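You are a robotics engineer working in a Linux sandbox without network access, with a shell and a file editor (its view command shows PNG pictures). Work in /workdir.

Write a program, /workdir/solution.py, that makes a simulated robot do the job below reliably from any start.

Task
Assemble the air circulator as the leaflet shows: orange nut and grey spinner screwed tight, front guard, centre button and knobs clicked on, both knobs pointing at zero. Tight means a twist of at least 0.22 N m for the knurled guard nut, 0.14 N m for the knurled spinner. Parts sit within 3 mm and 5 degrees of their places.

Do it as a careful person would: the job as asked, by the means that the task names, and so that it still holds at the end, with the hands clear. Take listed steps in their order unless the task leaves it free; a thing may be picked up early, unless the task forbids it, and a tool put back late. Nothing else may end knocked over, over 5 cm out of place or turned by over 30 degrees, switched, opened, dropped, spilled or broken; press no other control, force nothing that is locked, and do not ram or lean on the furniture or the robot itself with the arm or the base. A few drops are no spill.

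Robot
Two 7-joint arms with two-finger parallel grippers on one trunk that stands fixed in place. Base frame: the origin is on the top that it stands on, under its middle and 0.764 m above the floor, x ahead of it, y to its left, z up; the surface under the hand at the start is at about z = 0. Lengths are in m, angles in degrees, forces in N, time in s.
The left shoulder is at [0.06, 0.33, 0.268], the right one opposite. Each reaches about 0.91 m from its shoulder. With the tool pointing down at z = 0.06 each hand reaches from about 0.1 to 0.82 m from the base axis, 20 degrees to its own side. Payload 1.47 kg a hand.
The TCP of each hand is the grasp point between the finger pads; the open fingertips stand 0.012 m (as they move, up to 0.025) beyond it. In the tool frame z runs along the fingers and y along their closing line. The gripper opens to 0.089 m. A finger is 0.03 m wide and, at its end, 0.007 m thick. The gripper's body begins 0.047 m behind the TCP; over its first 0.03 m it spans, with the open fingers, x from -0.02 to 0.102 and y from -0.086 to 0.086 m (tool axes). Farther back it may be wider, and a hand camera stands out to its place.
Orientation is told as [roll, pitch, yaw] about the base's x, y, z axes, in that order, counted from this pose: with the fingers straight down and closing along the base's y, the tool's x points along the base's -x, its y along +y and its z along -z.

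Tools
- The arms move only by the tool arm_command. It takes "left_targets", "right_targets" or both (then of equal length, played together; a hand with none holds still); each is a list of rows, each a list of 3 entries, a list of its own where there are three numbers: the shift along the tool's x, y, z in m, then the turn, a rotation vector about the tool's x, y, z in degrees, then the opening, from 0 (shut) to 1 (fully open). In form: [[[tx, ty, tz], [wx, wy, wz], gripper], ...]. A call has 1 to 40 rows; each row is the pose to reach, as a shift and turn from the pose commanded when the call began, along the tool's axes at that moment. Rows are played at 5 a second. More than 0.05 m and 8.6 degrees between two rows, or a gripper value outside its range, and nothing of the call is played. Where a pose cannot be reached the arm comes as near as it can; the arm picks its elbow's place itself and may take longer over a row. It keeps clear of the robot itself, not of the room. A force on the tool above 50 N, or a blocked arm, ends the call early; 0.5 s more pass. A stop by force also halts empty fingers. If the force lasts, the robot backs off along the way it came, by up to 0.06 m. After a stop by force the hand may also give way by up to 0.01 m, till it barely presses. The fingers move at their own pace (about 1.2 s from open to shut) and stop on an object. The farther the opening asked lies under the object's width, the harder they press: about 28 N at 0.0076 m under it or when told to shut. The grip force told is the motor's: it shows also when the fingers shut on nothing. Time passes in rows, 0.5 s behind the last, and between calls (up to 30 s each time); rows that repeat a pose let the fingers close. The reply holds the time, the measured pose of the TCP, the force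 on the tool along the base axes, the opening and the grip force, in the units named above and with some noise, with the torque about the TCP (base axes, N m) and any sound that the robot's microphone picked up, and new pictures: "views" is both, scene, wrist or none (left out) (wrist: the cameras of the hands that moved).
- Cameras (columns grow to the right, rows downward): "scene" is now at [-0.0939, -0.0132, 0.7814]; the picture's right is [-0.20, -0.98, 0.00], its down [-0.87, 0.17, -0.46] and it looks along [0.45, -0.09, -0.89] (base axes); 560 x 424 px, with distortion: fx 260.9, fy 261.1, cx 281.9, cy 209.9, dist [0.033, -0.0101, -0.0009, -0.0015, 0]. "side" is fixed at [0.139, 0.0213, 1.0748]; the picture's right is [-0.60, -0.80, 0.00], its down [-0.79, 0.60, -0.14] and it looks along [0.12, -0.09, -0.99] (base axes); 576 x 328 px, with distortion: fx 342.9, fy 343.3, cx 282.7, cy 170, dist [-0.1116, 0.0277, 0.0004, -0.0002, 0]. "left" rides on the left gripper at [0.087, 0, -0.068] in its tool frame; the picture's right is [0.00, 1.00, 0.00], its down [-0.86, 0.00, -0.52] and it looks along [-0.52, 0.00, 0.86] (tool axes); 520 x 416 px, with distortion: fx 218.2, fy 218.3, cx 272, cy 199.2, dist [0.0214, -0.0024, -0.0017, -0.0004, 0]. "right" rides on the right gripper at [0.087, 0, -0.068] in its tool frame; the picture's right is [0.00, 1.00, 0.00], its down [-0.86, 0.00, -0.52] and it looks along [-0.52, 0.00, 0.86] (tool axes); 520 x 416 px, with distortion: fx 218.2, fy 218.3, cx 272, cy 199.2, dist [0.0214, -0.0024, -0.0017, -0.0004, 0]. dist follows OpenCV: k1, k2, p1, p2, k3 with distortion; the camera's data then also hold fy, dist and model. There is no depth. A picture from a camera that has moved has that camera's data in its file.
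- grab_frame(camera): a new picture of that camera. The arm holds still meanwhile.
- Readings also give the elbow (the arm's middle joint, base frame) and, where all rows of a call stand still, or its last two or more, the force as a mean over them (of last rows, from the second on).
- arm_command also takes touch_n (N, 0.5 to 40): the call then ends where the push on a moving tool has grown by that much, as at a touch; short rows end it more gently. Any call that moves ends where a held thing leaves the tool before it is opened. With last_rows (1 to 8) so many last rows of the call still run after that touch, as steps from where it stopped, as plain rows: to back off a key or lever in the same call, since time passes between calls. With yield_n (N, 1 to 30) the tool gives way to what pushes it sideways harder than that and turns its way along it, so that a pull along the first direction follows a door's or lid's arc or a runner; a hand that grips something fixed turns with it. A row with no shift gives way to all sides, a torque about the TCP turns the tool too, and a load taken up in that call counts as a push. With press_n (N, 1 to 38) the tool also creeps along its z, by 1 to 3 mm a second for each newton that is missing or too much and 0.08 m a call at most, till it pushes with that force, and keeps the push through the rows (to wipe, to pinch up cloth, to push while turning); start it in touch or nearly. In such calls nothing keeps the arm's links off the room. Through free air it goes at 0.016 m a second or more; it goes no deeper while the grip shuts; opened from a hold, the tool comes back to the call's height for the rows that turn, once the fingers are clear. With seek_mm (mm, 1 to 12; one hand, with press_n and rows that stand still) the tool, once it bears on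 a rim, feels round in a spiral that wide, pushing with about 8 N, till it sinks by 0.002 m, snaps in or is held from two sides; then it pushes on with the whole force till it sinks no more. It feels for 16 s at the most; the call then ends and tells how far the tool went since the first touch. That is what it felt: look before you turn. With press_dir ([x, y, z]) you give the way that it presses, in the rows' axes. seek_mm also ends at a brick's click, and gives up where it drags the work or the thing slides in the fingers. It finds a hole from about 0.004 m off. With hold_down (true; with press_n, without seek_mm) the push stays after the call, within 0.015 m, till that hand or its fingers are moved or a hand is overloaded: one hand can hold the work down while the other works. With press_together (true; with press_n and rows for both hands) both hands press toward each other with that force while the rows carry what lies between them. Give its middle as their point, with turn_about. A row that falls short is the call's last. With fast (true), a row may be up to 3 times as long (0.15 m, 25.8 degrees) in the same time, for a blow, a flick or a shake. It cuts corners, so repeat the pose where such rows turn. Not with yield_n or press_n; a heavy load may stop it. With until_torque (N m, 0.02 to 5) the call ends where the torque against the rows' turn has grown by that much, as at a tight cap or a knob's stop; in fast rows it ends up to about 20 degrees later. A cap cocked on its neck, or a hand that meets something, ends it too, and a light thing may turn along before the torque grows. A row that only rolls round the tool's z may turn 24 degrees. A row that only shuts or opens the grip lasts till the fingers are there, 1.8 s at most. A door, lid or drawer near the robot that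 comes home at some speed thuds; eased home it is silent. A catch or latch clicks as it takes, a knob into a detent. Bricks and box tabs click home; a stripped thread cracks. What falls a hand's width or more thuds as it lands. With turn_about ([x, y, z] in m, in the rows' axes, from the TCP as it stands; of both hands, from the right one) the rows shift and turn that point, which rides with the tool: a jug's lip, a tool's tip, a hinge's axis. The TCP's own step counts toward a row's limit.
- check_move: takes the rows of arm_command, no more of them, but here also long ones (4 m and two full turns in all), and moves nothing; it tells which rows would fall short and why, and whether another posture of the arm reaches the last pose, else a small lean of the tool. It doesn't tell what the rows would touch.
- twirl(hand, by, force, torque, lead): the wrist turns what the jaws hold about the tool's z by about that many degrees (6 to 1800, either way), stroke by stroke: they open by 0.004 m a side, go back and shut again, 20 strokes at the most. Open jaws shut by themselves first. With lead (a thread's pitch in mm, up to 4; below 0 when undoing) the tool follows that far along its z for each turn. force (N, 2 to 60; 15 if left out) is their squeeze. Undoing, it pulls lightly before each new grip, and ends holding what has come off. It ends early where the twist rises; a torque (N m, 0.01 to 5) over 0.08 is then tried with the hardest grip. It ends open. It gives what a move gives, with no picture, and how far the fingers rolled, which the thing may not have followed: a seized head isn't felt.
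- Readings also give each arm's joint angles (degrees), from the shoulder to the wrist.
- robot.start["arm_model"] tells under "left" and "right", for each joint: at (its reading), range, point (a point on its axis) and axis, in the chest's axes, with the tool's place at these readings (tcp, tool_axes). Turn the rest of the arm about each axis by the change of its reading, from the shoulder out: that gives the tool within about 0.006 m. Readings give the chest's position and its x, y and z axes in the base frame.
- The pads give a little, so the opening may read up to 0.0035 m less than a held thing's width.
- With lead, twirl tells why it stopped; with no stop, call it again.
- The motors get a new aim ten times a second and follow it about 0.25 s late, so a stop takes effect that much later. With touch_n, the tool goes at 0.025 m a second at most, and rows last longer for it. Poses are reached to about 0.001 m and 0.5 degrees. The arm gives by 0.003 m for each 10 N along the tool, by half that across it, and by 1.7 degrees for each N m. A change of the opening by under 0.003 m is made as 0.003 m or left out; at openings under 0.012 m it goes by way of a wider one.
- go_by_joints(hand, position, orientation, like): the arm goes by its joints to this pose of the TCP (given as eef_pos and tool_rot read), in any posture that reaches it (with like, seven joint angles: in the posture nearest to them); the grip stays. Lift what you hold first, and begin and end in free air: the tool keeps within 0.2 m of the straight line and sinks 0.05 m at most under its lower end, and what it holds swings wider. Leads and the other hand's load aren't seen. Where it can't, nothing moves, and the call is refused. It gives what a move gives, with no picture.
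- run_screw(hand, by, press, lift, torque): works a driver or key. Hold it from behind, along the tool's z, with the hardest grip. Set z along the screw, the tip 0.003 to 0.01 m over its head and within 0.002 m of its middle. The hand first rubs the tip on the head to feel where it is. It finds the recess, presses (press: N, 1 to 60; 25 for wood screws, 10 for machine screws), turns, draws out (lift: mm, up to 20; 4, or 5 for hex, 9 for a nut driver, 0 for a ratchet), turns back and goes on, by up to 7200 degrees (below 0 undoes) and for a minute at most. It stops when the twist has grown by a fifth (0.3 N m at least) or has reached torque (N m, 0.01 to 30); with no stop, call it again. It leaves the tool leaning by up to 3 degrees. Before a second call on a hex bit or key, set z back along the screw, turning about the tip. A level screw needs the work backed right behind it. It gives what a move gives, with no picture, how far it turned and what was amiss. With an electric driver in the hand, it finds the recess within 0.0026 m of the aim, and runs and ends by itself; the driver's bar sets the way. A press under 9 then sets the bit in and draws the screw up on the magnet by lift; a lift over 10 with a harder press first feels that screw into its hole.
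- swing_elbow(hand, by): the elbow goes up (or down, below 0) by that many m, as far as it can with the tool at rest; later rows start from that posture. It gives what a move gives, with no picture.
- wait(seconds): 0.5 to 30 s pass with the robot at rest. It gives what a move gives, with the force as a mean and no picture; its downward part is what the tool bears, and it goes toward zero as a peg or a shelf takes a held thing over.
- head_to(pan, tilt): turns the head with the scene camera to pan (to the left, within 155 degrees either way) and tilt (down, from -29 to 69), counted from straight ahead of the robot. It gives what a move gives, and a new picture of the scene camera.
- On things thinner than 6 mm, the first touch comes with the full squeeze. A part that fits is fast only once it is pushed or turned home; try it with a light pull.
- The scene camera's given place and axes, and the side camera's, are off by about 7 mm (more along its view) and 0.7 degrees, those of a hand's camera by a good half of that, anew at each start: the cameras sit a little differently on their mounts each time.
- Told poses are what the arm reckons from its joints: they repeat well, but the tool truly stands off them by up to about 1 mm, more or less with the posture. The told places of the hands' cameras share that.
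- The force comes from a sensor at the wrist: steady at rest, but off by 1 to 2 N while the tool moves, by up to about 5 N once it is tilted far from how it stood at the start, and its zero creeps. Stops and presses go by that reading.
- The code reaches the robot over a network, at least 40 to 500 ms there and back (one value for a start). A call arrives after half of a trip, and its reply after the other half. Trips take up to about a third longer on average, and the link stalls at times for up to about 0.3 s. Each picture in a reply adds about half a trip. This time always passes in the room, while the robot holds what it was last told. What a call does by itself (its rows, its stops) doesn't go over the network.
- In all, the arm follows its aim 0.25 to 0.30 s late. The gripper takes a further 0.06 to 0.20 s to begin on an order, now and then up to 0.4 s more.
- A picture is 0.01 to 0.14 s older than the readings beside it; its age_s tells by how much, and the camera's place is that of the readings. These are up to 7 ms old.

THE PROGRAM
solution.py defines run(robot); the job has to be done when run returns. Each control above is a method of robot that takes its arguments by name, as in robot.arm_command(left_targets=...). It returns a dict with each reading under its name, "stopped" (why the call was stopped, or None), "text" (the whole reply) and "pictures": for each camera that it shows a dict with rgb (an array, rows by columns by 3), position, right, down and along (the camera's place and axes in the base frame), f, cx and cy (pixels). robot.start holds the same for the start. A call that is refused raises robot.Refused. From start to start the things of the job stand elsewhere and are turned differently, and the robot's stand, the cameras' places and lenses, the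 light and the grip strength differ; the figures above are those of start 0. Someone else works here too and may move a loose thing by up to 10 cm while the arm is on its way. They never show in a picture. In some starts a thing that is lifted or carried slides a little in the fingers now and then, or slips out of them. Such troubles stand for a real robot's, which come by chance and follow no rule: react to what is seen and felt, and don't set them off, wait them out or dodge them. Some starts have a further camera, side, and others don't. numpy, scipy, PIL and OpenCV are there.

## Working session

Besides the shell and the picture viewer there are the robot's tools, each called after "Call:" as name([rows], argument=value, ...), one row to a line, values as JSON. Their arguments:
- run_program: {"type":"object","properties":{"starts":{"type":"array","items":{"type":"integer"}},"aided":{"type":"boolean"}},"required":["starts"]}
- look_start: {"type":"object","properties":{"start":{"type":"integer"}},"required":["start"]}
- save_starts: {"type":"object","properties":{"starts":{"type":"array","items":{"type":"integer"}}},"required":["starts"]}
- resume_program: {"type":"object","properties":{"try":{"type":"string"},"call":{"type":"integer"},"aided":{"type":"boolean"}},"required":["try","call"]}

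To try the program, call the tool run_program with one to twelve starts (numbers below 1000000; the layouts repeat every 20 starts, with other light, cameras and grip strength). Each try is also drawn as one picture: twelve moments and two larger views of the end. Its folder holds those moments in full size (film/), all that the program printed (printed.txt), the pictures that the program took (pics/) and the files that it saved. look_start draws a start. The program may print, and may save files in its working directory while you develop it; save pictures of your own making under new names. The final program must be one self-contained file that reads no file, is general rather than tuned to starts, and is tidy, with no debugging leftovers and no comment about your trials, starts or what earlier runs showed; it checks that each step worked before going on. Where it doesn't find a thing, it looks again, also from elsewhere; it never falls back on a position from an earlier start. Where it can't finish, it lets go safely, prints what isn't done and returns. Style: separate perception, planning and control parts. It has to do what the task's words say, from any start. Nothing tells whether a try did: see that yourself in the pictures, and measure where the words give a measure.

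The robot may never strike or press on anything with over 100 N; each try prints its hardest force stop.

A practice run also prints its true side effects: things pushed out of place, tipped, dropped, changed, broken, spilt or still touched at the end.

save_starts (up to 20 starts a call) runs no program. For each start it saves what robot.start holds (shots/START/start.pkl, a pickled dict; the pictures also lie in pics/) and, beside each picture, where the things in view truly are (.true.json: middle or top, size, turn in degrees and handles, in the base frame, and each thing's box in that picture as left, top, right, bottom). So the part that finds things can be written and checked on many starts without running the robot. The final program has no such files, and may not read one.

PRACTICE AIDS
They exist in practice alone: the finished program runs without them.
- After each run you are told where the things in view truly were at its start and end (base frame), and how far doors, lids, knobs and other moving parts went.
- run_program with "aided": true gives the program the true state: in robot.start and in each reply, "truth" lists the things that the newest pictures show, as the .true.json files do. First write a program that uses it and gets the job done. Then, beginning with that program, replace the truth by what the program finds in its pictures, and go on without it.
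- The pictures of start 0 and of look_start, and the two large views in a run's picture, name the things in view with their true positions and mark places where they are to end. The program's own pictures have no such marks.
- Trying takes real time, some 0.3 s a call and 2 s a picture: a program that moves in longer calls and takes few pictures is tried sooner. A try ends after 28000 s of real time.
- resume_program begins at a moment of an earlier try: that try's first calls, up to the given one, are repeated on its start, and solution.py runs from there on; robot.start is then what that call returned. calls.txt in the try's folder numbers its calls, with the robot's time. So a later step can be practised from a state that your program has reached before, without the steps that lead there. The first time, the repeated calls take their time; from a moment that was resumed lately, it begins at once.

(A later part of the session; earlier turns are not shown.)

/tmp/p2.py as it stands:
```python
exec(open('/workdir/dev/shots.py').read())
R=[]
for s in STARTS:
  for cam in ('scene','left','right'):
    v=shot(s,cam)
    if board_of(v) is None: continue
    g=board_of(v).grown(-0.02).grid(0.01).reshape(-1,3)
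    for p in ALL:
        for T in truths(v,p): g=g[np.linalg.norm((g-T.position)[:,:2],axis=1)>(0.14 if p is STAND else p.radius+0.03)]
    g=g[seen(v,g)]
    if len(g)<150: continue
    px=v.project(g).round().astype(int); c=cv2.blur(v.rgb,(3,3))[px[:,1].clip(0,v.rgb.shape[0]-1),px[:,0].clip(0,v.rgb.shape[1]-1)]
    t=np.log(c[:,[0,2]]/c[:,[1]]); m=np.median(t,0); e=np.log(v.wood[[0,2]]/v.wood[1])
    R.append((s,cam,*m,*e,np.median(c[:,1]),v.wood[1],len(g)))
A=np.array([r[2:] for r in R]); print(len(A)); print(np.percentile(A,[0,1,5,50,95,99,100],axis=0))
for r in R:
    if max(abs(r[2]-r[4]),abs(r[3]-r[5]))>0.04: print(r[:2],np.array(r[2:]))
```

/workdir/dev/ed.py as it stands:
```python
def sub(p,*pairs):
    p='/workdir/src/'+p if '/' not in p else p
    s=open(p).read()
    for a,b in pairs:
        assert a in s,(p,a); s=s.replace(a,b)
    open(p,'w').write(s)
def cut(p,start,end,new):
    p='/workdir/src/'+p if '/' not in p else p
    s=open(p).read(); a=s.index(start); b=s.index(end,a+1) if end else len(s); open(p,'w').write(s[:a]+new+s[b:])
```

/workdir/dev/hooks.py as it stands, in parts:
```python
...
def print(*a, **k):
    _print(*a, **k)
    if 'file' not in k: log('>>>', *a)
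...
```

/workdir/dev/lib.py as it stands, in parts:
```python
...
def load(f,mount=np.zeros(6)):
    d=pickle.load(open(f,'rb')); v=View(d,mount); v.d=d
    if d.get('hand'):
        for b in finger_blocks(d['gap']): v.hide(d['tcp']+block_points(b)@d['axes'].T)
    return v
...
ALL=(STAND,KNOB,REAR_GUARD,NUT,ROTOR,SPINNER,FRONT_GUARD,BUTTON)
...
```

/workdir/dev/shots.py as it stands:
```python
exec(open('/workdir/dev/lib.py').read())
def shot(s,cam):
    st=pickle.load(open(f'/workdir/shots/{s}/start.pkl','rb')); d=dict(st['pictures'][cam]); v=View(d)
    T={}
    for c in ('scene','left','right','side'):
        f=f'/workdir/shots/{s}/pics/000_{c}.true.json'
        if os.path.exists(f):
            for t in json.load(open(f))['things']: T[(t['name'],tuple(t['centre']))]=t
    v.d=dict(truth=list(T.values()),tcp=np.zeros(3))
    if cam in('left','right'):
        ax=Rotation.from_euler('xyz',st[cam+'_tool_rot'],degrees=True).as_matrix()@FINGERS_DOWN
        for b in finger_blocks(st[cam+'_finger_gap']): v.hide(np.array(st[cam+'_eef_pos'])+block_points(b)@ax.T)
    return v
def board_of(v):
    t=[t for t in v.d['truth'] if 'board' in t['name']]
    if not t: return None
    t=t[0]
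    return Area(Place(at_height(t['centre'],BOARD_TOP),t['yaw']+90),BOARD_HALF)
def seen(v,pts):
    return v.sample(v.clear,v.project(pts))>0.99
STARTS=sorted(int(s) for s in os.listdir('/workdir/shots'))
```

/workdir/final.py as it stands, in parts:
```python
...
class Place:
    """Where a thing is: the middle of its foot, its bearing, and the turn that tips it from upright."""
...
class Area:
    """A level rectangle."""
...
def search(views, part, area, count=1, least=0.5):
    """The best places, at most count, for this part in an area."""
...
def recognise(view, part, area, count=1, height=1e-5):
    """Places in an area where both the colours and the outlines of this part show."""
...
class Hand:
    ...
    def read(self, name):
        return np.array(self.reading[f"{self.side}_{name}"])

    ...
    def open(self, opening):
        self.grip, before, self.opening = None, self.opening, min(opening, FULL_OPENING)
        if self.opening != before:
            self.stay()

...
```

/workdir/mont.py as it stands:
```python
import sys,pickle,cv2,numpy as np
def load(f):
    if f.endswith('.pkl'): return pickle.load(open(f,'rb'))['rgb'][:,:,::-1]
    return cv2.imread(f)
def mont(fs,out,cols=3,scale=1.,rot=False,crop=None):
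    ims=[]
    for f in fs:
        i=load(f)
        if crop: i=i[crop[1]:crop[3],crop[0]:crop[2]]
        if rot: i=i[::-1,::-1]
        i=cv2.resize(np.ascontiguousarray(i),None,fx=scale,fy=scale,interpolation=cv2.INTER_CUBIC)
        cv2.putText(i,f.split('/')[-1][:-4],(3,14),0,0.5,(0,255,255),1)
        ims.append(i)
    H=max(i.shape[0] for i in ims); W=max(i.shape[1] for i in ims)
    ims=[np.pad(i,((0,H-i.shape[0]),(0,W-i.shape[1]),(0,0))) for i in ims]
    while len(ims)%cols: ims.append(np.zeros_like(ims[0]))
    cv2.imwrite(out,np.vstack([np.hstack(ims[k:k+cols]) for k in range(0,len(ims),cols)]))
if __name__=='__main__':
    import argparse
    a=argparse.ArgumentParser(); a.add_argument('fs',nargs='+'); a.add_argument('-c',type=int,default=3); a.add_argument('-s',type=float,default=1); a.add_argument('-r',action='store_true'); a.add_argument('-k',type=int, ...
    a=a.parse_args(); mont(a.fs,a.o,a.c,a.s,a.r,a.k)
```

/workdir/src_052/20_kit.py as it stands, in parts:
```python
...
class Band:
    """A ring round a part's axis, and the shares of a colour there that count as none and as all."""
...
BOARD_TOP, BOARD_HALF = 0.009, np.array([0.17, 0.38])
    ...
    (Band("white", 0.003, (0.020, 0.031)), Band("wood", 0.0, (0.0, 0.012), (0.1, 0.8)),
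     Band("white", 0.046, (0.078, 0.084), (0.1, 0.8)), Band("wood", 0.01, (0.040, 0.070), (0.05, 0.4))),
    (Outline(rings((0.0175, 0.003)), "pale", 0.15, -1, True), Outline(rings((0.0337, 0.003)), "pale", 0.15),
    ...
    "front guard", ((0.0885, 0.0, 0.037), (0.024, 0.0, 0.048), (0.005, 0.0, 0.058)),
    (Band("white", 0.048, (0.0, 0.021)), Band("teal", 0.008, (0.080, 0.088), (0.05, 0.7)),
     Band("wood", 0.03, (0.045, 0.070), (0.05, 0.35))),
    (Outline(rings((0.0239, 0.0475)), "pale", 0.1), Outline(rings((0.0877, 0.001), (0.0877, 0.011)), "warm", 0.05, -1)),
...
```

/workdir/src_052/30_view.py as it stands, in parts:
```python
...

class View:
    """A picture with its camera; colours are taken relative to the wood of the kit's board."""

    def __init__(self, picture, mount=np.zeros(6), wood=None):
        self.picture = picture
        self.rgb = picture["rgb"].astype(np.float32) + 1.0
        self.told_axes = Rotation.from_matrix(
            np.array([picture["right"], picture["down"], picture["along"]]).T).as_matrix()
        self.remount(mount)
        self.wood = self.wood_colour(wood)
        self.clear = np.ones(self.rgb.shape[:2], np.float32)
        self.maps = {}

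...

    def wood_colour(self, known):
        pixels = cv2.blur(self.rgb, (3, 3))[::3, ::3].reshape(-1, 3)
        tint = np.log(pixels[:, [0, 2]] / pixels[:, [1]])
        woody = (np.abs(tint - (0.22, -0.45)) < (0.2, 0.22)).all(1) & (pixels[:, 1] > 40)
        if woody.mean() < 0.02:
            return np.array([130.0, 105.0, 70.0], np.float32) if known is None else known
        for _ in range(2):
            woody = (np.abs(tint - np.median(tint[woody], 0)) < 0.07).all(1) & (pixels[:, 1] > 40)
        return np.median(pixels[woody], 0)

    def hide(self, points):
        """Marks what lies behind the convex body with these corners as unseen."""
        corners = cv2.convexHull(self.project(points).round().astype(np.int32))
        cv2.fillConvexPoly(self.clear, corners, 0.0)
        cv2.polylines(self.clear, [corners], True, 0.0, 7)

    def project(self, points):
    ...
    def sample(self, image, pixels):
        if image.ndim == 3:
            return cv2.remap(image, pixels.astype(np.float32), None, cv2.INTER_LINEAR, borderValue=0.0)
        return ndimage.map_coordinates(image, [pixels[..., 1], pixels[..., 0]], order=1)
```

```bash
cd /workdir; python - <<'E'
exec(open('dev/ed.py').read())
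cut('src/30_view.py','    def wood_colour(self, known):','    def hide(self, points):','''    def commonest_colour(self):
        """The colour that most of the table before the robot shows, which is that of the board."""
        table = np.stack(np.meshgrid(np.arange(0.2, 0.48, 0.01), np.arange(-0.25, 0.25, 0.01), BOARD_TOP), -1)
        pixels = self.sample(self.rgb, self.project(table[:, :, 0])).reshape(-1, 3)
        pixels = pixels[pixels[:, 1] >= min(40.0, pixels[:, 1].max())] + 1.0
        alike = (np.abs(tints(pixels)[:, None] - tints(pixels)) < 0.05).all(2)
        return np.median(pixels[alike[alike.sum(1).argmax()]], 0)

    def wood_colour(self, expected):
        pixels = cv2.blur(self.rgb, (3, 3))[::3, ::3].reshape(-1, 3)
        pixels, wood = pixels[pixels[:, 1] > 40.0], expected
        for window in (0.12, 0.07, 0.07):
            woody = (np.abs(tints(pixels) - tints(wood)) < window).all(1)
            if woody.sum() < 400:
                break
            wood = np.median(pixels[woody], 0)
        return wood

''')
sub('src/30_view.py',("self.wood = self.wood_colour(wood)","self.wood = self.wood_colour(self.commonest_colour() if wood is None else wood)"),
 ("class View:",'''def tints(colours):
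    return np.log(colours[..., [0, 2]] / colours[..., [1]])


class View:'''))
sub('src/20_kit.py',('Band("wood", 0.01, (0.040, 0.070), (0.05, 0.4))','Band("wood", 0.01, (0.040, 0.070), (-0.2, 0.3))'),
 ('Band("wood", 0.03, (0.045, 0.070), (0.05, 0.35))','Band("wood", 0.03, (0.045, 0.070), (-0.3, 0.25))'),
 ('Band("teal", 0.008, (0.080, 0.088), (0.05, 0.7))','Band("teal", 0.008, (0.080, 0.088), (0.05, 0.55))'))
sub('dev/lib.py',("v=View(d,mount); v.d=d","v=View(d,mount,d.get('wood')); v.d=d"))
E
python /tmp/p2.py; cat > /tmp/p5.py <<'E'
exec(open('/workdir/dev/shots.py').read())
def pic(f):
    d=json.load(open(f[:-4]+'.json')); d['rgb']=cv2.imread(f)[:,:,::-1]; return d
for s in (206,208,211):
  for cam in ('scene','left','right'):
    w=None; o=[]
    for f in sorted(glob.glob(f'runs/052_start{s}/pics/*_{cam}.png'))[1:]:
        w=View(pic(f),wood=w).wood; o.append((*tints(w),w[1]))
    print(s,cam,o[0][:2],np.min(o,0),np.max(o,0))
w=None
for f in sorted(glob.glob('runs/052_start206/pics/*_right.png'))[1:]:
    v=View(pic(f),wood=w); w=v.wood
    if f[-13:-10] in ('086','117','151','154'): print(f[-13:],[(p.name,[round(x.quality,2) for x in recognise(v,p,Area(Place(np.array([0.343,-0.07,0.009])),BOARD_HALF),2)]) for p in ALL])
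E
python /tmp/p5.py | sed 's/np.float32//g'; ls runs/052_start208/pics/*.png | sed 's/.*\///; s/.png//' | head -45 | tr '\n' ' '; sed -n 95,190p runs/052_start208/calls.txt | awk '{printf "%s:%s:%s ",$1,$2,substr($4,1,4)}'
```

```text
249
[[  0.11  -0.53   0.11  -0.51  72.94  70.33 151.  ]
 [  0.13  -0.48   0.14  -0.47  88.75  83.57 152.  ]
 [  0.16  -0.45   0.17  -0.44  92.97  88.38 156.  ]
 [  0.21  -0.39   0.22  -0.38 114.94 110.56 316.  ]
 [  0.26  -0.33   0.27  -0.32 140.12 133.82 478.  ]
 [  0.28  -0.29   0.29  -0.29 147.57 138.1  596.  ]
 [  0.31  -0.25   0.31  -0.25 152.33 148.78 596.  ]]
206 scene ((0.25045165), (-0.4336729)) [ 0.25 -0.43 85.89] [ 0.25 -0.43 85.89]
206 left ((0.18564034), (-0.3897238)) [  0.17  -0.39 101.33] [  0.19  -0.38 125.67]
206 right ((-0.08654044), (-0.22443974)) [ -0.09  -0.24 107.22] [ -0.08  -0.22 129.11]
208 scene ((0.18650948), (-0.3858741)) [ 0.19 -0.39 92.67] [ 0.19 -0.39 92.67]
208 left ((0.20595972), (-0.38484585)) [ 0.19 -0.4  96.61] [  0.21  -0.34 131.  ]
208 right ((0.1611768), (-0.36036044)) [ 0.16 -0.38 82.67] [  0.17  -0.35 129.78]
211 scene ((0.18212458), (-0.41258255)) [ 0.18 -0.41 94.  ] [ 0.18 -0.41 94.  ]
211 left ((0.24738276), (-0.44431418)) [ 0.24 -0.47 98.22] [  0.25  -0.43 148.  ]
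211 right ((0.21024747), (-0.40685883)) [  0.19  -0.43 108.67] [  0.23  -0.38 139.56]
086_right.png [('stand', [0.64]), ('knob', [0.75, 0.67]), ('rear guard', []), ('guard nut', [1.0]), ('rotor', [0.73]), ('spinner', [0.95]), ('front guard', [0.49]), ('centre button', [1.0])]
117_right.png [('stand', []), ('knob', [0.9]), ('rear guard', []), ('guard nut', [1.0]), ('rotor', []), ('spinner', [0.97]), ('front guard', [0.54]), ('centre button', [1.0])]
151_right.png [('stand', [0.44]), ('knob', [1.0, 0.46]), ('rear guard', []), ('guard nut', [1.0]), ('rotor', [0.97]), ('spinner', [0.95]), ('front guard', [0.63]), ('centre button', [1.0])]
154_right.png [('stand', [0.74]), ('knob', [0.58]), ('rear guard', []), ('guard nut', [1.0]), ('rotor', [0.7]), ('spinner', [0.95]), ('front guard', [0.62]), ('centre button', [0.94])]
000_left 000_right 000_scene 000_side 015_scene 027_left 029_left 033_left 035_left 039_left 041_left 046_left 062_right 065_right 068_right 071_right 074_right 077_right 080_right 099_left 105_left 107_left 132_left 133_left 146_left 147_left 149_left 169_right 175_right 177_right 202_right 203_right 214_right 215_right 217_right 222_right 224_right 236_right 239_right 243_right 245_right 248_right 252_right 256_right 258_right 95:119.3:arm_ 96:121.2:go_b 97:123.1:arm_ 98:123.9:arm_ 99:125.6:arm_ 100:126.4:arm_ 101:127.1:arm_ 102:128.7:arm_ 103:130.8:arm_ 104:133.0:arm_ 105:135.1:arm_ 106:136.3:arm_ 107:137.4:arm_ 108:138.6:arm_ 109:138.6:grab 110:138.7:grab 111:140.2:arm_ 112:141.3:go_b 113:142.2:arm_ 114:143.6:arm_ 115:145.7:arm_ 116:147.9:arm_ 117:150.0:arm_ 118:152.2:arm_ 119:153.2:arm_ 120:154.3:arm_ 121:154.3:grab 122:154.4:grab 123:155.5:arm_ 124:155.5:grab 125:157.1:arm_ 126:158.2:go_b 127:160.1:go_b 128:161.2:go_b 129:162.5:go_b 130:164.3:go_b 131:165.5:go_b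 132:166.7:go_b 133:168.0:go_b 134:169.9:go_b 135:171.1:go_b 136:172.4:go_b 137:174.2:go_b 138:175.4:go_b 139:176.6:go_b 140:178.1:arm_ 141:178.1:grab 142:180.3:arm_ 143:181.5:go_b 144:182.6:go_b 145:183.7:go_b 146:183.8:grab 147:184.9:arm_ 148:185.0:grab 149:187.2:arm_ 150:188.8:arm_ 151:189.5:arm_ 152:190.3:arm_ 153:191.3:go_b 154:192.0:arm_ 155:193.1:go_b 156:194.3:go_b 157:195.0:arm_ 158:196.0:go_b 159:196.9:arm_ 160:197.7:arm_ 161:199.4:arm_ 162:200.2:arm_ 163:200.9:arm_ 164:202.5:arm_ 165:204.7:arm_ 166:206.8:arm_ 167:209.0:arm_ 168:210.2:arm_ 169:211.3:arm_ 170:212.5:arm_ 171:212.5:grab 172:212.6:grab 173:214.3:arm_ 174:215.3:go_b 175:216.3:arm_ 176:217.7:arm_ 177:219.8:arm_ 178:222.0:arm_ 179:224.1:arm_ 180:225.1:arm_ 181:226.2:arm_ 182:226.3:grab 183:226.4:grab 184:227.4:arm_ 185:227.4:grab 186:228.9:go_b 187:230.0:go_b 188:231.7:arm_ 189:231.8:grab 190:233.0:arm_ 
```

```bash
cd /workdir; python mont.py runs/052_start208/pics/{175,177,202,203,214,215}_right.png -c 3 -k 160 40 400 280 -s 2 -o v/a.png
```

```text
(no output)
```

View /workdir/v/a.png

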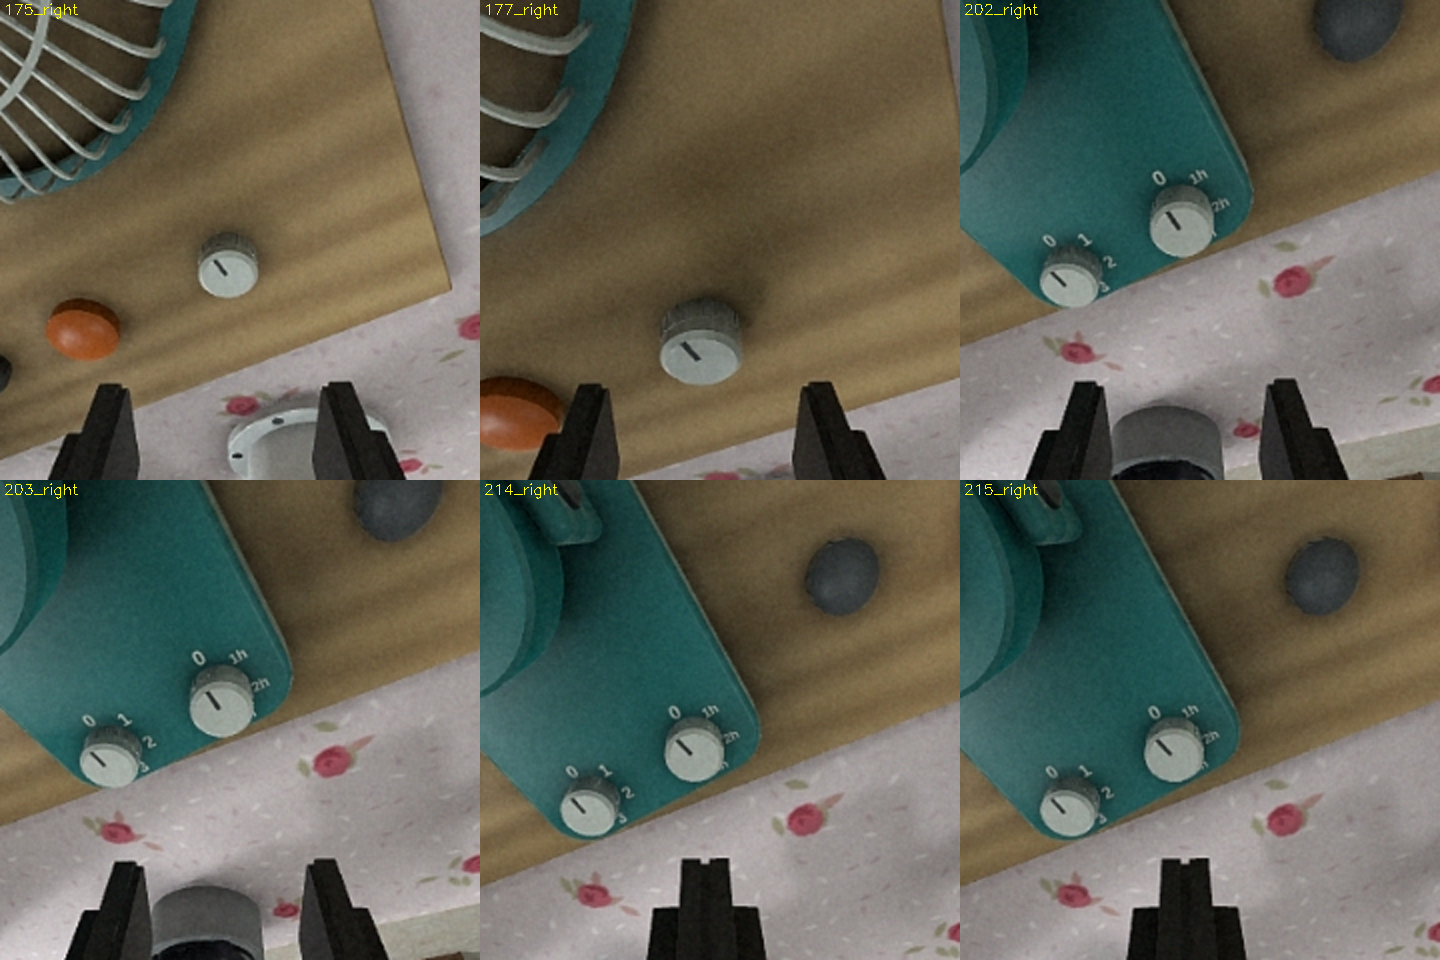

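```bash
cd /workdir; cat > dev/t_kpush.py <<'E'
import re,glob,sys,numpy as np
for f in sorted(sum([glob.glob(f'runs/{r}_start*/log.txt') for r in sys.argv[1:]],[])):
    L=open(f).read().split('\n'); i=0
    idx=[k for k,l in enumerate(L) if 'knob:' in l and 'bear_on' in l]
    for k in idx:
        def yaws(rng):
            a=b=None
            for j in rng:
                if j>=len(L): break
                m=re.match(r'\s+(locate|stand) .*yaw (-?[\d.]+)',L[j])
                if m and m[1]=='locate' and a is None: a=float(m[2])
                if m and m[1]=='stand' and b is None: b=float(m[2])
                if a is not None and b is not None: return a,b
            return np.nan,np.nan
        a0,b0=yaws(range(k,0,-1)); a1,b1=yaws(range(k,k+40))
        rows=[]
        for j in range(k-1,k+9):
            m=re.search(r'\[ *(-?[\d.]+) +(-?[\d.]+) +(-?[\d.]+) *\] h(-?[\d.]+) l(-?[\d.]+) F\[(.*?)\] Mz(\S+)',L[j])
            if m and (j<=k or 'press' in L[j]): rows.append([float(m[n]) for n in (1,2,3,4,5)]+[float(m[6].split()[2])])
        r=np.array(rows); w=lambda a:(a+180)%360-180
        print(f[5:17],f'pre {w(a0-b0):5.1f} post {w(a1-b1):5.1f} d {w(a1-b1-a0+b0):5.1f} lean {r[0,4]:3.0f} dh {w(r[-1,3]-r[0,3]):4.1f} dxy {((r[-1,:2]-r[0,:2])*1e3).round(1)} F0 {r[1,5]:.0f} Fmax {r[:,5].max():.0f}')
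E
python dev/t_kpush.py 03[4-9] 04? 05? | sort -k7 -g | awk 'NR<=14 || NR%6==0 {print} {a[NR]=$0} END{print NR; for(i=NR-12;i<=NR;i++) print a[i]}'; cat dev/x_push2.py | head -50
```

```text
049_start109 pre   0.3 post  -2.4 d  -2.7 lean  -0 dh  0.0 dxy [-2.8  3.1] F0 6 Fmax 22
050_start107 pre   1.4 post  -1.3 d  -2.7 lean  -0 dh -0.3 dxy [-2.7  3.4] F0 8 Fmax 24
049_start123 pre   0.9 post  -1.6 d  -2.5 lean   0 dh -0.4 dxy [-6.1  5. ] F0 6 Fmax 38
050_start123 pre   0.6 post  -1.6 d  -2.2 lean  -0 dh -0.3 dxy [-6.   4.6] F0 6 Fmax 38
049_start111 pre   1.4 post  -0.1 d  -1.5 lean   7 dh -0.1 dxy [-3.   4.7] F0 6 Fmax 24
051_start149 pre   0.8 post  -0.7 d  -1.5 lean  -0 dh  0.1 dxy [-2.7  5. ] F0 6 Fmax 32
049_start102 pre   0.1 post  -1.1 d  -1.2 lean  -0 dh  0.0 dxy [-1.9 -5. ] F0 6 Fmax 30
049_start111 pre  -0.8 post  -1.6 d  -0.8 lean  13 dh  0.0 dxy [-2.1 -2.8] F0 8 Fmax 23
051_start147 pre  -0.5 post  -1.2 d  -0.7 lean  -0 dh -0.5 dxy [-2.2 -6.1] F0 8 Fmax 31
049_start125 pre  -0.1 post  -0.7 d  -0.6 lean  -0 dh  0.0 dxy [-3.1  3.2] F0 6 Fmax 24
051_start151 pre   0.9 post   0.3 d  -0.6 lean  13 dh  0.1 dxy [-2.2 -2.2] F0 7 Fmax 18
050_start114 pre   0.6 post   0.1 d  -0.5 lean  -0 dh -0.1 dxy [-2.8 -5.2] F0 5 Fmax 29
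051_start145 pre  -1.0 post  -1.5 d  -0.5 lean  -0 dh  0.5 dxy [-0.6 -5.5] F0 6 Fmax 31
049_start114 pre   1.1 post   0.7 d  -0.4 lean   0 dh  0.0 dxy [-2.   4.8] F0 7 Fmax 30
049_start114 pre  -0.2 post  -0.5 d  -0.3 lean  -0 dh  0.0 dxy [-3.3 -4.4] F0 6 Fmax 32
051_start148 pre   0.1 post   0.3 d   0.2 lean   0 dh -0.1 dxy [-3.3  6.5] F0 6 Fmax 38
049_start116 pre   0.3 post   0.8 d   0.5 lean  13 dh  0.1 dxy [-3.5 -3.6] F0 13 Fmax 24
051_start147 pre   1.5 post   2.3 d   0.8 lean  -0 dh -0.1 dxy [-1.5  4.5] F0 7 Fmax 31
051_start151 pre  -0.2 post   1.2 d   1.4 lean   0 dh  0.0 dxy [-3.2 -5.1] F0 6 Fmax 31
44
049_start125 pre  -1.8 post  -1.1 d   0.7 lean  -0 dh  0.1 dxy [-2.  -5.4] F0 6 Fmax 23
049_start128 pre   0.5 post   1.2 d   0.7 lean   0 dh -0.3 dxy [-1.8  4.8] F0 7 Fmax 22
049_start104 pre  -0.8 post   0.0 d   0.8 lean   0 dh  0.0 dxy [-1.6  3.1] F0 8 Fmax 25
051_start140 pre   0.9 post   1.7 d   0.8 lean  -0 dh -0.1 dxy [-0.8  4.3] F0 7 Fmax 24
051_start147 pre   1.5 post   2.3 d   0.8 lean  -0 dh -0.1 dxy [-1.5  4.5] F0 7 Fmax 31
051_start149 pre  -0.7 post   0.1 d   0.8 lean   0 dh  0.0 dxy [-1.  -3.9] F0 4 Fmax 25
049_start109 pre  -1.7 post  -0.8 d   0.9 lean   0 dh -0.2 dxy [-2.3 -5. ] F0 4 Fmax 30
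049_start118 pre   0.5 post   1.6 d   1.1 lean  -0 dh -0.1 dxy [-5.6 -4.5] F0 5 Fmax 29
051_start144 pre  -0.1 post   1.1 d   1.2 lean   0 dh  0.0 dxy [-1.8  2.9] F0 7 Fmax 22
050_start114 pre  -0.3 post   1.1 d   1.4 lean  -0 dh  0.0 dxy [-2.4  5.8] F0 6 Fmax 31
051_start151 pre  -0.2 post   1.2 d   1.4 lean   0 dh  0.0 dxy [-3.2 -5.1] F0 6 Fmax 31
049_start123 pre  -0.9 post   0.6 d   1.5 lean  -0 dh  0.1 dxy [-4.8 -3.8] F0 6 Fmax 31
051_start142 pre  -1.5 post   0.0 d   1.5 lean  -0 dh  0.3 dxy [-3.7  4.5] F0 8 Fmax 32
import numpy as np
from scipy.spatial.transform import Rotation
def run(robot):
    s='SIDE'; z=[0,0,0]; FORCE=FRC
    D=np.diag([-1.,1,-1])
    st={'r':robot.start}
    def cmd(rows,**k):
        st['r']=robot.arm_command(**{s+'_targets':rows},**k); return st['r']
    def axes(): return Rotation.from_euler('xyz',st['r'][s+'_tool_rot'],degrees=True).as_matrix()@D
    def pos(): return np.array(st['r'][s+'_eef_pos'])
    A0=axes(); P0=pos()
    def goto(p,g,n=1,**k):
        d=axes().T@(p-pos()); w=Rotation.from_matrix(axes().T@A0).as_rotvec(degrees=True)
        return cmd([[list(d*(i+1)/n),list(w),g] for i in range(n)],**k)
    def truth():
        r=robot.grab_frame(camera=s)
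        ks=[t for t in r.get('truth') or [] if 'knob' in t['name'] and np.hypot(*(np.array(t['centre'][:2])-P0[:2]))<0.02]
        sd=[t for t in r.get('truth') or [] if 'motor' in t['name']]
        return (ks[0]['yaw'] if ks else None), (ks[0]['centre'][2] if ks else None), sd[0]['yaw'] if sd else None
    rng=np.random.default_rng(1)
    last=truth(); print(P0,last)
    res={}
    def go(p,A,g,n=1,**k):
        d=axes().T@(p-pos()); w=Rotation.from_matrix(axes().T@A).as_rotvec(degrees=True)
        n=max(n,int(np.linalg.norm(w)/8)+1)
        if k: return cmd([[list(d*(i+1)/n),list(w),g] for i in range(n)],**k)
        return cmd([[list(d*(i+1)/n),list(w*(i+1)/n),g] for i in range(n)])
    G=0.043/0.089
    def press(f,g,**y): return cmd([[z,z,g]]*8,press_n=f,press_dir=list(-axes()[2]),**y)
    for k in range(44):
        settle=k%2
        A=A0@Rotation.from_rotvec([0,SGN*7,0],degrees=True).as_matrix()
        P=np.array([0.2147,-0.0535,0.068])+np.append(rng.normal(0,0.0007,2),0)
        go(P+[0,0,0.025],A,G); cmd([[z,z,G]]); go(P,A,G,2); cmd([[z,z,0]])
        a=float(np.clip(-84-truth()[0]+rng.normal(0,4),-8,8))
        go(pos(),Rotation.from_euler('z',a,degrees=True).as_matrix()@axes(),0)
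        if settle: press(7.0,0,yield_n=1.0); press(1.0,0,yield_n=1.0)
        cmd([[z,z,G]]); go(pos()+[0,0,0.025],axes(),G,2); cmd([[z,z,0]])
        off=np.append(rng.normal(0,0.001,2),0); d=[]
        for j in range(2):
            go(P0+off,A0,0); go(P0+off,A0,0); t0=truth()
            go(P0+off-[0,0,0.015],A0,0,7,touch_n=3.0); r=press(8.0,0); t1=truth()
            press(1.0,0); go(pos()+[0,0,0.012],A0,0)
            d.append(int(t1[0]-t0[0]))
        res.setdefault(settle,[]).append(d)
        if t1[1]<0.0465: print('low',k,t1)
    print(st['r'][s+'_tool_rot'], A[:,0])
    for k,v in res.items(): print(k,str(v).replace(' ',''))
```

```bash
cd /workdir; for r in 049_start109 049_start123; do grep -n -B2 -A8 "knob.*bear_on" runs/$r/log.txt | head -24 | cut -c1-170; done; ls runs | sed 's/_start.*//' | uniq -c | awk '{printf "%s:%s ",$2,$1}'; grep -l "settle=k%2" runs/*/solution.py | head; 
```

```text
147- 219.7 l knob:mount.click.travel go_by_  [0.2018 0.0984 0.105 ] h10.6 l-0.0 F[0. 0. 0.] Mz-0.01 g0.0 q3 2
148- 220.8 l knob:mount.click.travel arm_co1  [0.2023 0.1001 0.0897] h10.7 l-0.0 F[ 0.   0.1 -0.2] Mz0.0 g0.0 q3 2
149: 222.5 l knob:mount.click.bear_on arm_co4  [0.2028 0.0985 0.08  ] h10.7 l-0.1 F[-0.9  1.5  5.6] Mz0.0 g0.0 q3 3
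150- 225.0 l knob:mount.click.press arm_co8 17.0 [0.2028 0.0987 0.0797] h10.7 l-0.2 F[ 0.7  0.8 15.2] Mz0.0 g0.0 q3 3
151- 227.5 l knob:mount.click.press arm_co8 24.0 [0.2027 0.0989 0.0789] h10.7 l-0.2 F[ 1.   0.2 21.8] Mz-0.03 g0.0 q3 3 heard: snap
152- 230.0 l knob:click.ease.press arm_co8 1.0 [0.1995 0.1032 0.079 ] h10.7 l0.2 F[ 0.  -0.1  0.2] Mz-0.01 g0.0 q3 3
153- 231.3 l knob:mount.click arm_co2  [0.1998 0.1032 0.1089] h10.7 l0.3 F[0. 0. 0.] Mz-0.01 g0.0 q3 3
154- 232.8 l knob:mount.pointer_error arm_co3  [0.1995 0.1036 0.1699] h10.7 l0.3 F[ 0.   0.  -0.1] Mz-0.01 g0.0 q3 3
155-       look 025_knob_locate.pkl 
156-        locate [0.2033 0.0994 0.0387] yaw -2.5 q0.74 err [ 0.3 -1.6  0.7] -1.5 tilt 0
157-       look 026_knob_inspect_stand.pkl 
--
216- 315.1 r knob:mount.click.travel go_by_  [0.2007 0.0386 0.1204] h49.4 l-0.1 F[ 0.2 -0.2  0.2] Mz0.0 g0.0 q3 6
217- 316.5 r knob:mount.click.travel arm_co2  [0.2018 0.038  0.0896] h49.4 l0.1 F[-0.1 -0.3  0.2] Mz0.01 g0.0 q3 6
218: 318.2 r knob:mount.click.bear_on arm_co4  [0.2021 0.0391 0.08  ] h49.4 l-0.1 F[-0.3 -0.8  4.2] Mz0.01 g0.0 q3 6
219- 320.7 r knob:mount.click.press arm_co8 17.0 [0.2018 0.0391 0.0798] h49.3 l-0.3 F[ 0.1 -1.5 16.5] Mz0.0 g0.0 q3 6
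220- 323.2 r knob:mount.click.press arm_co8 24.0 [0.2016 0.0391 0.0796] h49.2 l-0.4 F[ 0.1 -0.6 24.5] Mz0.0 g0.0 q3 6
221- 325.7 r knob:mount.click.press arm_co8 31.0 [0.2015 0.0387 0.0786] h49.2 l-0.7 F[ 0.4 -1.1 29.9] Mz0.0 g0.0 q3 6 heard: snap
222- 328.1 r knob:click.ease.press arm_co8 1.0 [0.1995 0.033  0.0787] h49.2 l0.3 F[0.2 0.1 0.9] Mz0.0 g0.0 q3 6
223- 329.4 r knob:mount.click arm_co2  [0.1995 0.0329 0.1084] h49.2 l0.5 F[ 0.3 -0.1 -0.2] Mz0.0 g0.0 q3 6
224- 330.9 r knob:mount.pointer_error arm_co3  [0.1995 0.0328 0.1705] h49.2 l0.5 F[-0.1 -0.1 -0.1] Mz0.0 g0.0 q3 7
225-       look 035_knob_locate.pkl 
226-        locate [0.2021 0.0393 0.0387] yaw -0.9 q0.85 err [-0.9  0.3  0.7] 0.1 tilt 0
125- 178.6 l knob:mount.click.travel go_by_  [0.3952 0.0312 0.1204] h98.4 l0.0 F[ 0.4 -0.1 -0.3] Mz0.0 g0.0 q3 5
126- 179.8 l knob:mount.click.travel arm_co2  [0.3951 0.0311 0.0904] h98.4 l0.1 F[ 0.2  0.  -0.1] Mz0.01 g0.0 q3 5
127: 181.5 l knob:mount.click.bear_on arm_co4  [0.3952 0.0314 0.08  ] h98.4 l0.1 F[-0.9  1.5  6. ] Mz0.0 g0.0 q3 5
128- 184.0 l knob:mount.click.press arm_co8 17.0 [0.395  0.0313 0.0798] h97.8 l0.2 F[-1.6  0.9 17.3] Mz0.0 g0.0 q3 5
129- 186.4 l knob:mount.click.press arm_co8 24.0 [0.3949 0.0312 0.0796] h97.9 l0.1 F[ 0.1  0.1 24.4] Mz0.0 g0.0 q3 5
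130- 188.9 l knob:mount.click.press arm_co8 31.0 [0.3945 0.0314 0.0793] h97.9 l0.4 F[ 0.6 -0.5 30. ] Mz0.0 g0.0 q3 5
131- 191.3 l knob:mount.click.press arm_co8 38.0 [0.3943 0.0315 0.0783] h97.9 l0.5 F[ 0.3  0.8 38.4] Mz-0.02 g0.0 q3 5 heard: snap
132- 193.8 l knob:click.ease.press arm_co8 1.0 [0.389  0.0361 0.0788] h98.0 l-0.4 F[ 1.2 -1.2  1.8] Mz0.01 g0.0 q3 5
133- 195.0 l knob:mount.click arm_co2  [0.3885 0.0366 0.1079] h98.0 l-0.5 F[ 0.1  0.  -0.4] Mz0.0 g0.0 q3 5
134- 196.5 l knob:mount.pointer_error arm_co3  [0.3885 0.0366 0.1701] h98.0 l-0.5 F[ 0.3 -0.1 -0.2] Mz0.0 g0.0 q3 6
135-       look 022_knob_locate.pkl 
--
198- 279.9 r knob:mount.click.travel go_by_  [0.4547 0.0162 0.12  ] h57.8 l0.3 F[-0.2 -0.1  0.7] Mz0.0 g0.0 q3 3
199- 281.1 r knob:mount.click.travel arm_co2  [0.4552 0.0162 0.0898] h57.8 l-0.3 F[ 0.  -0.2 -0.3] Mz0.0 g0.0 q3 3
200: 282.8 r knob:mount.click.bear_on arm_co4  [0.455  0.0164 0.0798] h57.8 l-0.4 F[-1.3 -0.3  5.8] Mz0.01 g0.0 q3 3
201- 285.2 r knob:mount.click.press arm_co8 17.0 [0.455  0.0164 0.0796] h57.8 l-0.5 F[-0.6 -0.9 16.6] Mz0.0 g0.0 q3 3
202- 287.7 r knob:mount.click.press arm_co8 24.0 [0.455  0.0165 0.0794] h57.9 l-0.4 F[-0.1 -0.4 23.1] Mz0.01 g0.0 q3 3
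203- 290.1 r knob:mount.click.press arm_co8 31.0 [0.4549 0.0162 0.0787] h57.9 l-0.5 F[-0.5 -0.4 30.7] Mz-0.01 g0.0 q3 4 heard: snap
204- 292.6 r knob:click.ease.press arm_co8 1.0 [0.4504 0.0124 0.079 ] h57.9 l1.0 F[1.  0.  1.1] Mz0.0 g0.0 q3 4
205- 293.9 r knob:mount.click arm_co2  [0.4501 0.0123 0.1088] h57.9 l1.0 F[ 0.  -0.3  0.7] Mz0.0 g0.0 q3 4
206- 295.4 r knob:mount.pointer_error arm_co3  [0.4501 0.0126 0.17  ] h57.9 l0.7 F[0.  0.1 0.5] Mz0.0 g0.0 q3 4
207-       look 032_knob_locate.pkl 
208-        locate [0.4552 0.0175 0.0387] yaw 76.6 q1.00 err [1.2 0.5 0.7] 0.6 tilt 0
002:1 003:1 004:1 005:1 006:1 007:1 008:1 009:1 010:1 011:1 012:1 013:1 014:1 015:1 016:1 017:1 018:1 019:1 020:1 021:1 022:1 023:1 024:1 025:1 026:1 027:2 028:8 029:1 030:4 031:1 032:1 033:1 034:12 035:1 036:1 037:1 038:12 039:1 040:1 041:1 042:1 043:1 044:1 045:1 046:1 047:1 048:1 049:12 050:3 051:12 052:12 runs/044_start88/solution.py
```

```bash
cd /workdir; for r in 039 040 041 042 043 044 045 046 047 048; do d=$(ls -d runs/${r}_*); echo "== $d"; head -c 900 $d/printed.txt; echo; done; diff runs/047_*/solution.py runs/048_*/solution.py | head -30; tail -32 runs/048_*/solution.py
```

```text
== runs/039_start88
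[ 0.2227 -0.1156  0.0912] (-82.0, 0.047, -83.0)
0 g0.00 Y [0.5 1.2] push [ 0.   0.4 -0.5] [-0.9, -1.2, 21.5] ease [-2.8 -4.1  0.4] [0.2, 0.0, 1.1] turn -1.0 (-83.0, 0.047, -83.0) 
1 g0.00 - [ 0.5 -2. ] push [ 0.4  0.5 -0.4] [-3.3, -5.7, 18.7] ease [-0.5 -0.6  0.4] [0.2, -0.1, 0.6] turn -1.0 (-84.0, 0.047, -83.0) 
2 g0.10 Y [1.4 0.7] push [ 0.7  0.5 -1.1] [2.2, -1.7, 18.9] ease [-2.3 -4.3  1.1] [0.4, 0.0, 0.3] turn 1.0 (-83.0, 0.047, -84.0) 
3 g0.10 - [-0.8  0.9] push [ 0.7  0.5 -0.4] [-3.0, -5.8, 18.6] ease [-0.8 -0.7  0.4] [0.2, 0.0, 0.4] turn -1.0 (-84.0, 0.047, -84.0) 
4 g0.00 Y [0.5 0.4] push [ 0.  -0.1 -0.4] [-0.5, -0.8, 18.9] ease [-3.5 -3.7  0.2] [0.0, 0.0, 0.9] turn -3.0 (-87.0, 0.047, -84.0) 
5 g0.00 - [0.  0.8] push [ 0.4  0.5 -0.9] [-3.5, -5.9, 18.9] ease [-1.  -1.   0.9] [0.3, 0.2, 0.9] turn -1.0 (-88.0, 0.047, -84.0) 
6 g0.10 Y [-1.1 -0.2] push [ 1.   1.1 -1.3] [-1.8, -1.6, 
== runs/040_start88
[ 0.2227 -0.1156  0.0912] (-82.0, 0.047, -83.0)
(0.0, True) [[0,0,-2],[0,0,-1],[1,0,-2],[0,0,-1],[0,0,-1],[0,-1,-8],[0,0,0],[0,0,-1],[0,0,-1],[0,0,0],[-1,0,2],[0,0,-4]]
(0.0, False) [[1,-1,0],[0,0,0],[0,0,-1],[0,0,1],[0,0,-1],[1,0,-1],[0,0,-1],[0,0,1],[0,0,0],[0,0,0],[-1,0,-1],[1,3,-1]]
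(0.17, True) [[0,0,0],[0,0,-3],[0,0,1],[0,0,0],[0,0,2],[-1,0,-11],[0,0,-1],[1,-1,1],[0,0,1],[0,-2,2],[0,0,7],[0,-1,0]]
(0.17, False) [[0,0,-4],[0,0,-1],[0,1,-1],[0,0,0],[0,0,-2],[0,1,-2],[-2,-1,1],[0,1,-1],[0,0,-1],[0,0,0],[0,0,-1],[0,1,-3]]

== runs/041_start88
[ 0.2156 -0.0561  0.0783] (-77.0, 0.046, -84.0)
ease [0.214, -0.0524, 0.0788] 130.3 F [0.3, 0.2, 0.9] Mz -0.01 g 0.0  [] (-77.0, 0.046, -84.0)
up [0.214, -0.0524, 0.0908] 130.3 F [0.2, -0.3, 0.1] Mz -0.01 g 0.0453  [] (-77.0, 0.046, -84.0)
grip [0.2159, -0.0539, 0.0672] 130.4 F [1.7, 2.3, 1.3] Mz 0.0 g 0.0267  [] (-77.0, 0.046, -84.0)
turn 2 [0.2158, -0.0537, 0.0672] 128.7 F [1.8, 2.3, 1.1] Mz 0.29 g 0.0267  [] (-78.0, 0.046, -84.0)
turn 2 [0.216, -0.0539, 0.0672] 127.0 F [2.3, 2.2, 1.4] Mz 0.35 g 0.0267  [] (-78.0, 0.046, -84.0)
turn 2 [0.2158, -0.0538, 0.0672] 125.2 F [1.8, 2.6, 1.5] Mz 0.5 g 0.0267  [] (-78.0, 0.046, -84.0)
turn 2 [0.2157, -0.0535, 0.0671] 123.2 F [1.8, 2.7, 1.7] Mz 0.47 g 0.0267  [] (-78.0, 0.046, -84.0)
turn 2 [0.2157, -0.0534, 0.0671] 121.1 F [2.3, 2.8, 1.8] Mz 0.28 g 0.0267  [] (-78.0, 0.046, -84.0)
turn 2 [0.2157, -0.0534, 0.0671] 118.7 F [2.2, 2.6, 1.3] Mz 0.25 
== runs/042_start88
[ 0.2152 -0.0558  0.0796] (-80.0, 0.047, -84.0)
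push [0.2157, -0.0562, 0.0795] [0.3, 0.3, 130.4] F [0.3, 1.2, 5.2] M [0.02, 0.16, -0.02]  [] (-75.0, 0.047, -84.0)
push [0.2154, -0.0562, 0.0795] [0.3, 0.5, 130.4] F [1.1, 0.4, 6.5] M [0.01, 0.12, -0.02]  [] (-75.0, 0.047, -84.0)
push [0.2153, -0.0564, 0.0794] [0.4, 0.1, 130.4] F [-0.3, 1.5, 11.6] M [0.05, 0.04, -0.01]  [] (-75.0, 0.047, -84.0)
push [0.2152, -0.0563, 0.0793] [0.2, 0.3, 130.4] F [-0.6, 0.3, 13.0] M [0.05, 0.05, -0.01]  [] (-75.0, 0.047, -84.0)
push [0.2151, -0.0564, 0.0793] [0.2, 0.3, 130.4] F [0.2, 1.5, 15.0] M [0.09, 0.01, -0.01]  [] (-75.0, 0.047, -84.0)
push [0.2151, -0.0563, 0.0792] [0.2, 0.4, 130.4] F [0.2, 0.4, 16.1] M [0.04, 0.04, -0.01]  [] (-75.0, 0.047, -84.0)
push [0.2154, -0.056, 0.0785] [0.1, 0.0, 130.4] F [-0.1, 1.7, 18.5] M [0.05, 0.06, -0.01]  ['heard: snap'] (-75.0, 0.046, -84.0)

== runs/043_start88
[ 0.2149 -0.0556  0.0906] (-84.0, 0.047, -84.0)
(0.0, True) [[2,0,0],[0,-1,0],[1,0,0],[0,0,-3],[0,0,-3],[1,0,0],[0,0,0],[0,0,-1],[0,0,-4],[1,0,-1],[0,0,0],[1,0,0]]
(0.0, False) [[0,0,0],[0,0,0],[0,0,0],[0,0,0],[0,1,0],[0,0,0],[0,0,-1],[0,0,-1],[0,0,1],[-1,0,0],[0,0,0],[0,0,1]]
(0.17, True) [[0,1,-1],[0,0,2],[0,0,-1],[0,0,-3],[-2,0,3],[0,0,-4],[-1,0,-4],[0,1,-3],[0,0,-2],[1,0,-3],[-1,0,-4],[0,-1,-3]]
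(0.17, False) [[0,0,0],[0,0,0],[0,0,0],[0,0,-1],[0,-1,0],[0,0,-1],[-1,0,0],[0,0,0],[0,0,-1],[-1,0,-1],[0,0,0],[0,0,0]]

== runs/044_start88
[ 0.2149 -0.0556  0.0906] (-84.0, 0.047, -84.0)
[0.0, -0.1, 130.4] [ 0.64331206 -0.75556093 -0.12360129]
0 [[1,1],[2,0],[0,0],[0,1],[0,0],[0,1],[0,0],[1,0],[1,0],[1,0],[-1,-1],[0,0],[0,0],[0,0],[0,0],[0,1],[0,0],[0,0],[0,0],[0,2],[0,0],[0,0]]
1 [[0,0],[0,0],[0,0],[0,0],[-1,2],[1,0],[0,0],[0,0],[0,0],[0,-1],[0,0],[1,-1],[1,0],[-1,1],[0,0],[1,0],[0,-2],[0,0],[0,1],[0,0],[0,0],[0,0]]

== runs/045_start88
[ 0.2152 -0.0558  0.0796] (-80.0, 0.047, -84.0)
wait 190.8 [0.2152, -0.0558, 0.0797] [0.3, 0.3, 130.3] F [0.4, 0.0, 0.5] M [0.01, 0.06, -0.01] (-71.0, 0.047, -84.0)
wait 192.1 [0.2153, -0.0559, 0.0797] [0.3, 0.3, 130.3] F [0.4, 0.0, 0.8] M [0.01, 0.07, -0.02] (-71.0, 0.047, -84.0)
wait 193.4 [0.2153, -0.0559, 0.0797] [0.3, 0.3, 130.3] F [0.2, 0.4, 1.2] M [0.03, 0.08, -0.02] (-68.0, 0.047, -84.0)
wait 194.6 [0.2153, -0.0559, 0.0797] [0.3, 0.3, 130.3] F [0.4, 0.2, 0.8] M [-0.01, 0.07, -0.01] (-66.0, 0.047, -84.0)
push 197.0 [0.2153, -0.056, 0.0797] [0.3, 0.3, 130.3] F [-0.1, -0.1, 1.3] M [0.07, 0.0, -0.01] (-62.0, 0.047, -84.0)
push 199.4 [0.2154, -0.0565, 0.0798] [0.2, 0.2, 130.4] F [-0.3, 1.0, 3.3] M [0.06, 0.03, -0.01] (-62.0, 0.047, -84.0)
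push 201.8 [0.2155, -0.0566, 0.0797] [0.2, 0.2, 130.4] F [-1.2, 3.0, 7.8] M [0.12, 0.07, -0.01] (-62.0, 0.047, -84.0)
push yield 204.2 [0.2151, -0.0
== runs/046_start63
zero -0.005 [-48, -14]
0 156.5 0.23 0.15 0.21 0.12 0.12 [-48, -14]
1 154.9 0.21 0.23 0.21 0.21 0.20 [-49, -14]
2 153.4 0.18 0.18 0.18 0.18 0.20 [-51, -14]
3 152.2 0.41 0.29 0.35 0.27 0.30 [-52, -14]
4 150.5 0.35 0.39 0.30 0.28 0.29 [-52, -14]
5 149.1 0.24 0.18 0.11 0.07 0.03 [-52, -14]
6 145.0 0.34 0.29 0.35 0.32 0.33 [-52, -14]
7 141.1 0.35 0.33 0.33 0.32 0.32 [-52, -14]
8 137.0 0.18 0.15 0.17 0.15 0.17 [-52, -14]
9 133.2 0.35 0.35 0.35 0.33 0.35 [-52, -14]
10 129.0 0.32 0.29 0.24 0.29 0.27 [-52, -14]
11 124.8 0.21 0.21 0.21 0.21 0.20 [-52, -14]
12 120.7 0.18 0.15 0.07 0.01 -0.06 [-52, -14]
13 116.6 0.15 0.12 0.12 0.12 0.12 [-52, -14]
14 112.8 0.12 -0.05 -0.08 -0.07 -0.07 [-52, -14]
15 108.8 0.18 0.17 0.14 0.12 0.08 [-52, -14]
16 105.3 0.42 0.43 0.40 0.35 0.33 [-52, -14]
17 100.9 0.21 0.14 0.15 0.15 0.15 [-52, -14]
18 97.2 0.30 0.29 0.29 0.27 0.28 [-52, -14]
19 93.3 0.35 0.33 0.32 0.33 
== runs/047_start63
zero -0.0075 [-48, -14, -72]
158:-0.20:-33 160:-0.20:-31 161:-0.21:-30 163:-0.14:-29 164:-0.16:-27 166:-0.17:-26 167:-0.14:-25 169:-0.14:-24 170:-0.13:-22 172:-0.14:-21 174:-0.10:-19 175:-0.10:-18 176:-0.10:-17 178:-0.08:-15 179:-0.08:-14 -179:-0.05:-12 -178:-0.03:-11 -176:-0.02:-9 -174:-0.02:-7 -173:-0.02:-6 [-20, -14, -72] [-0.7, 0.1, 0.5]
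-174:0.04:-7 -176:0.03:-9 -177:0.03:-10 -179:0.04:-12 180:0.05:-13 178:0.06:-15 177:0.09:-16 176:0.07:-17 174:0.04:-19 172:0.10:-20 171:0.13:-21 169:0.12:-23 168:0.14:-24 167:0.13:-25 165:0.15:-26 164:0.18:-28 162:0.16:-29 161:0.22:-30 159:0.19:-32 158:0.20:-33 156:0.17:-35 155:0.19:-36 153:0.23:-37 152:0.44:-38 151:0.50:-38 149:0.45:-38 148:0.39:-37 146:0.34:-37 144:0.33:-37 143:0.37:-37 [-54, -17, -75] [-0.5, 0.0, 0.7]
144:-0.19:-37 145:-0.16:-37 146:-0.20:-37 148:-0.20:-36 149:-0.20:-35 151:-0.20:-33 152:-0.20:-32 154:-0.16:-31 155:-0.21:-30 157:-
== runs/048_start63
zero -0.0075 [-65, -14, -111]
176:-0.25:-50 178:-0.26:-48 180:-0.05:-46 -179:-0.18:-45 -177:-0.01:-43 -176:-0.06:-42 -174:0.01:-40 -173:-0.02:-39 -171:-0.01:-37 -170:-0.02:-36 -168:-0.02:-34 -167:-0.02:-33 -165:-0.03:-31 -164:-0.03:-30 -162:-0.00:-28 -161:-0.03:-27 -159:-0.03:-25 -158:-0.03:-24 -156:-0.03:-22 -155:-0.02:-21 [-35, -14, -111] [-0.4, -0.6, 0.9]
-156:0.03:-22 -158:0.02:-23 -159:0.02:-25 -161:0.04:-27 -162:0.04:-28 -164:0.03:-29 -165:0.02:-31 -166:0.03:-32 -168:0.03:-34 -170:0.05:-35 -171:0.04:-37 -173:0.03:-39 -174:0.03:-40 -176:0.05:-42 -177:-0.06:-43 -179:0.16:-44 -180:0.12:-46 179:0.03:-47 177:0.19:-48 176:0.36:-50 175:0.37:-51 173:0.44:-53 171:0.39:-54 170:0.46:-55 168:0.44:-55 167:0.41:-55 166:0.31:-55 164:0.10:-55 163:0.17:-55 161:0.23:-55 [-76, -21, -117] [-0.9, -0.2, 0.8]
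162:-0.31:-55 163:-0.10:-55 164:-0.24:-54 166:-0.03:-54 168:-0.00:-53 169:0.10:-53 171:-0.16:-53
7c7
<         y=[int(t['yaw']) for k in ('spinner','motor','rotor') for t in r.get('truth') or [] if k in t['name']]
---
>         y=[int(t['yaw']) for k in ('nut','motor','rear') for t in r.get('truth') or [] if k in t['name']]
import numpy as np
def run(robot):
    s='left'; z=[0,0,0]
    def cmd(rows,**k): return robot.arm_command(**{s+'_targets':rows},**k)
    def truth():
        r=robot.grab_frame(camera=s)
        y=[int(t['yaw']) for k in ('nut','motor','rear') for t in r.get('truth') or [] if k in t['name']]
        return y
    zero=np.mean([robot.wait(seconds=0.5)[s+'_moment'][2] for _ in range(4)])
    print('zero',zero,truth())
    cmd([[z,z,0]])
    for steps in ([-1.5]*20,[1.5]*30,[-1.5]*24):
        out=[]
        for a in steps:
            r=cmd([[z,[0,0,a],0]]*2); m=r[s+'_moment'][2]-zero; t=truth()
            out.append('%.0f:%.2f:%d'%(r[s+'_tool_rot'][2],m,t[0]-t[1])+('CRACK' if 'crack' in r['text'] else ''))
        print(' '.join(out),t,r[s+'_contact_force'])
    cmd([[z,z,0.8]])
```

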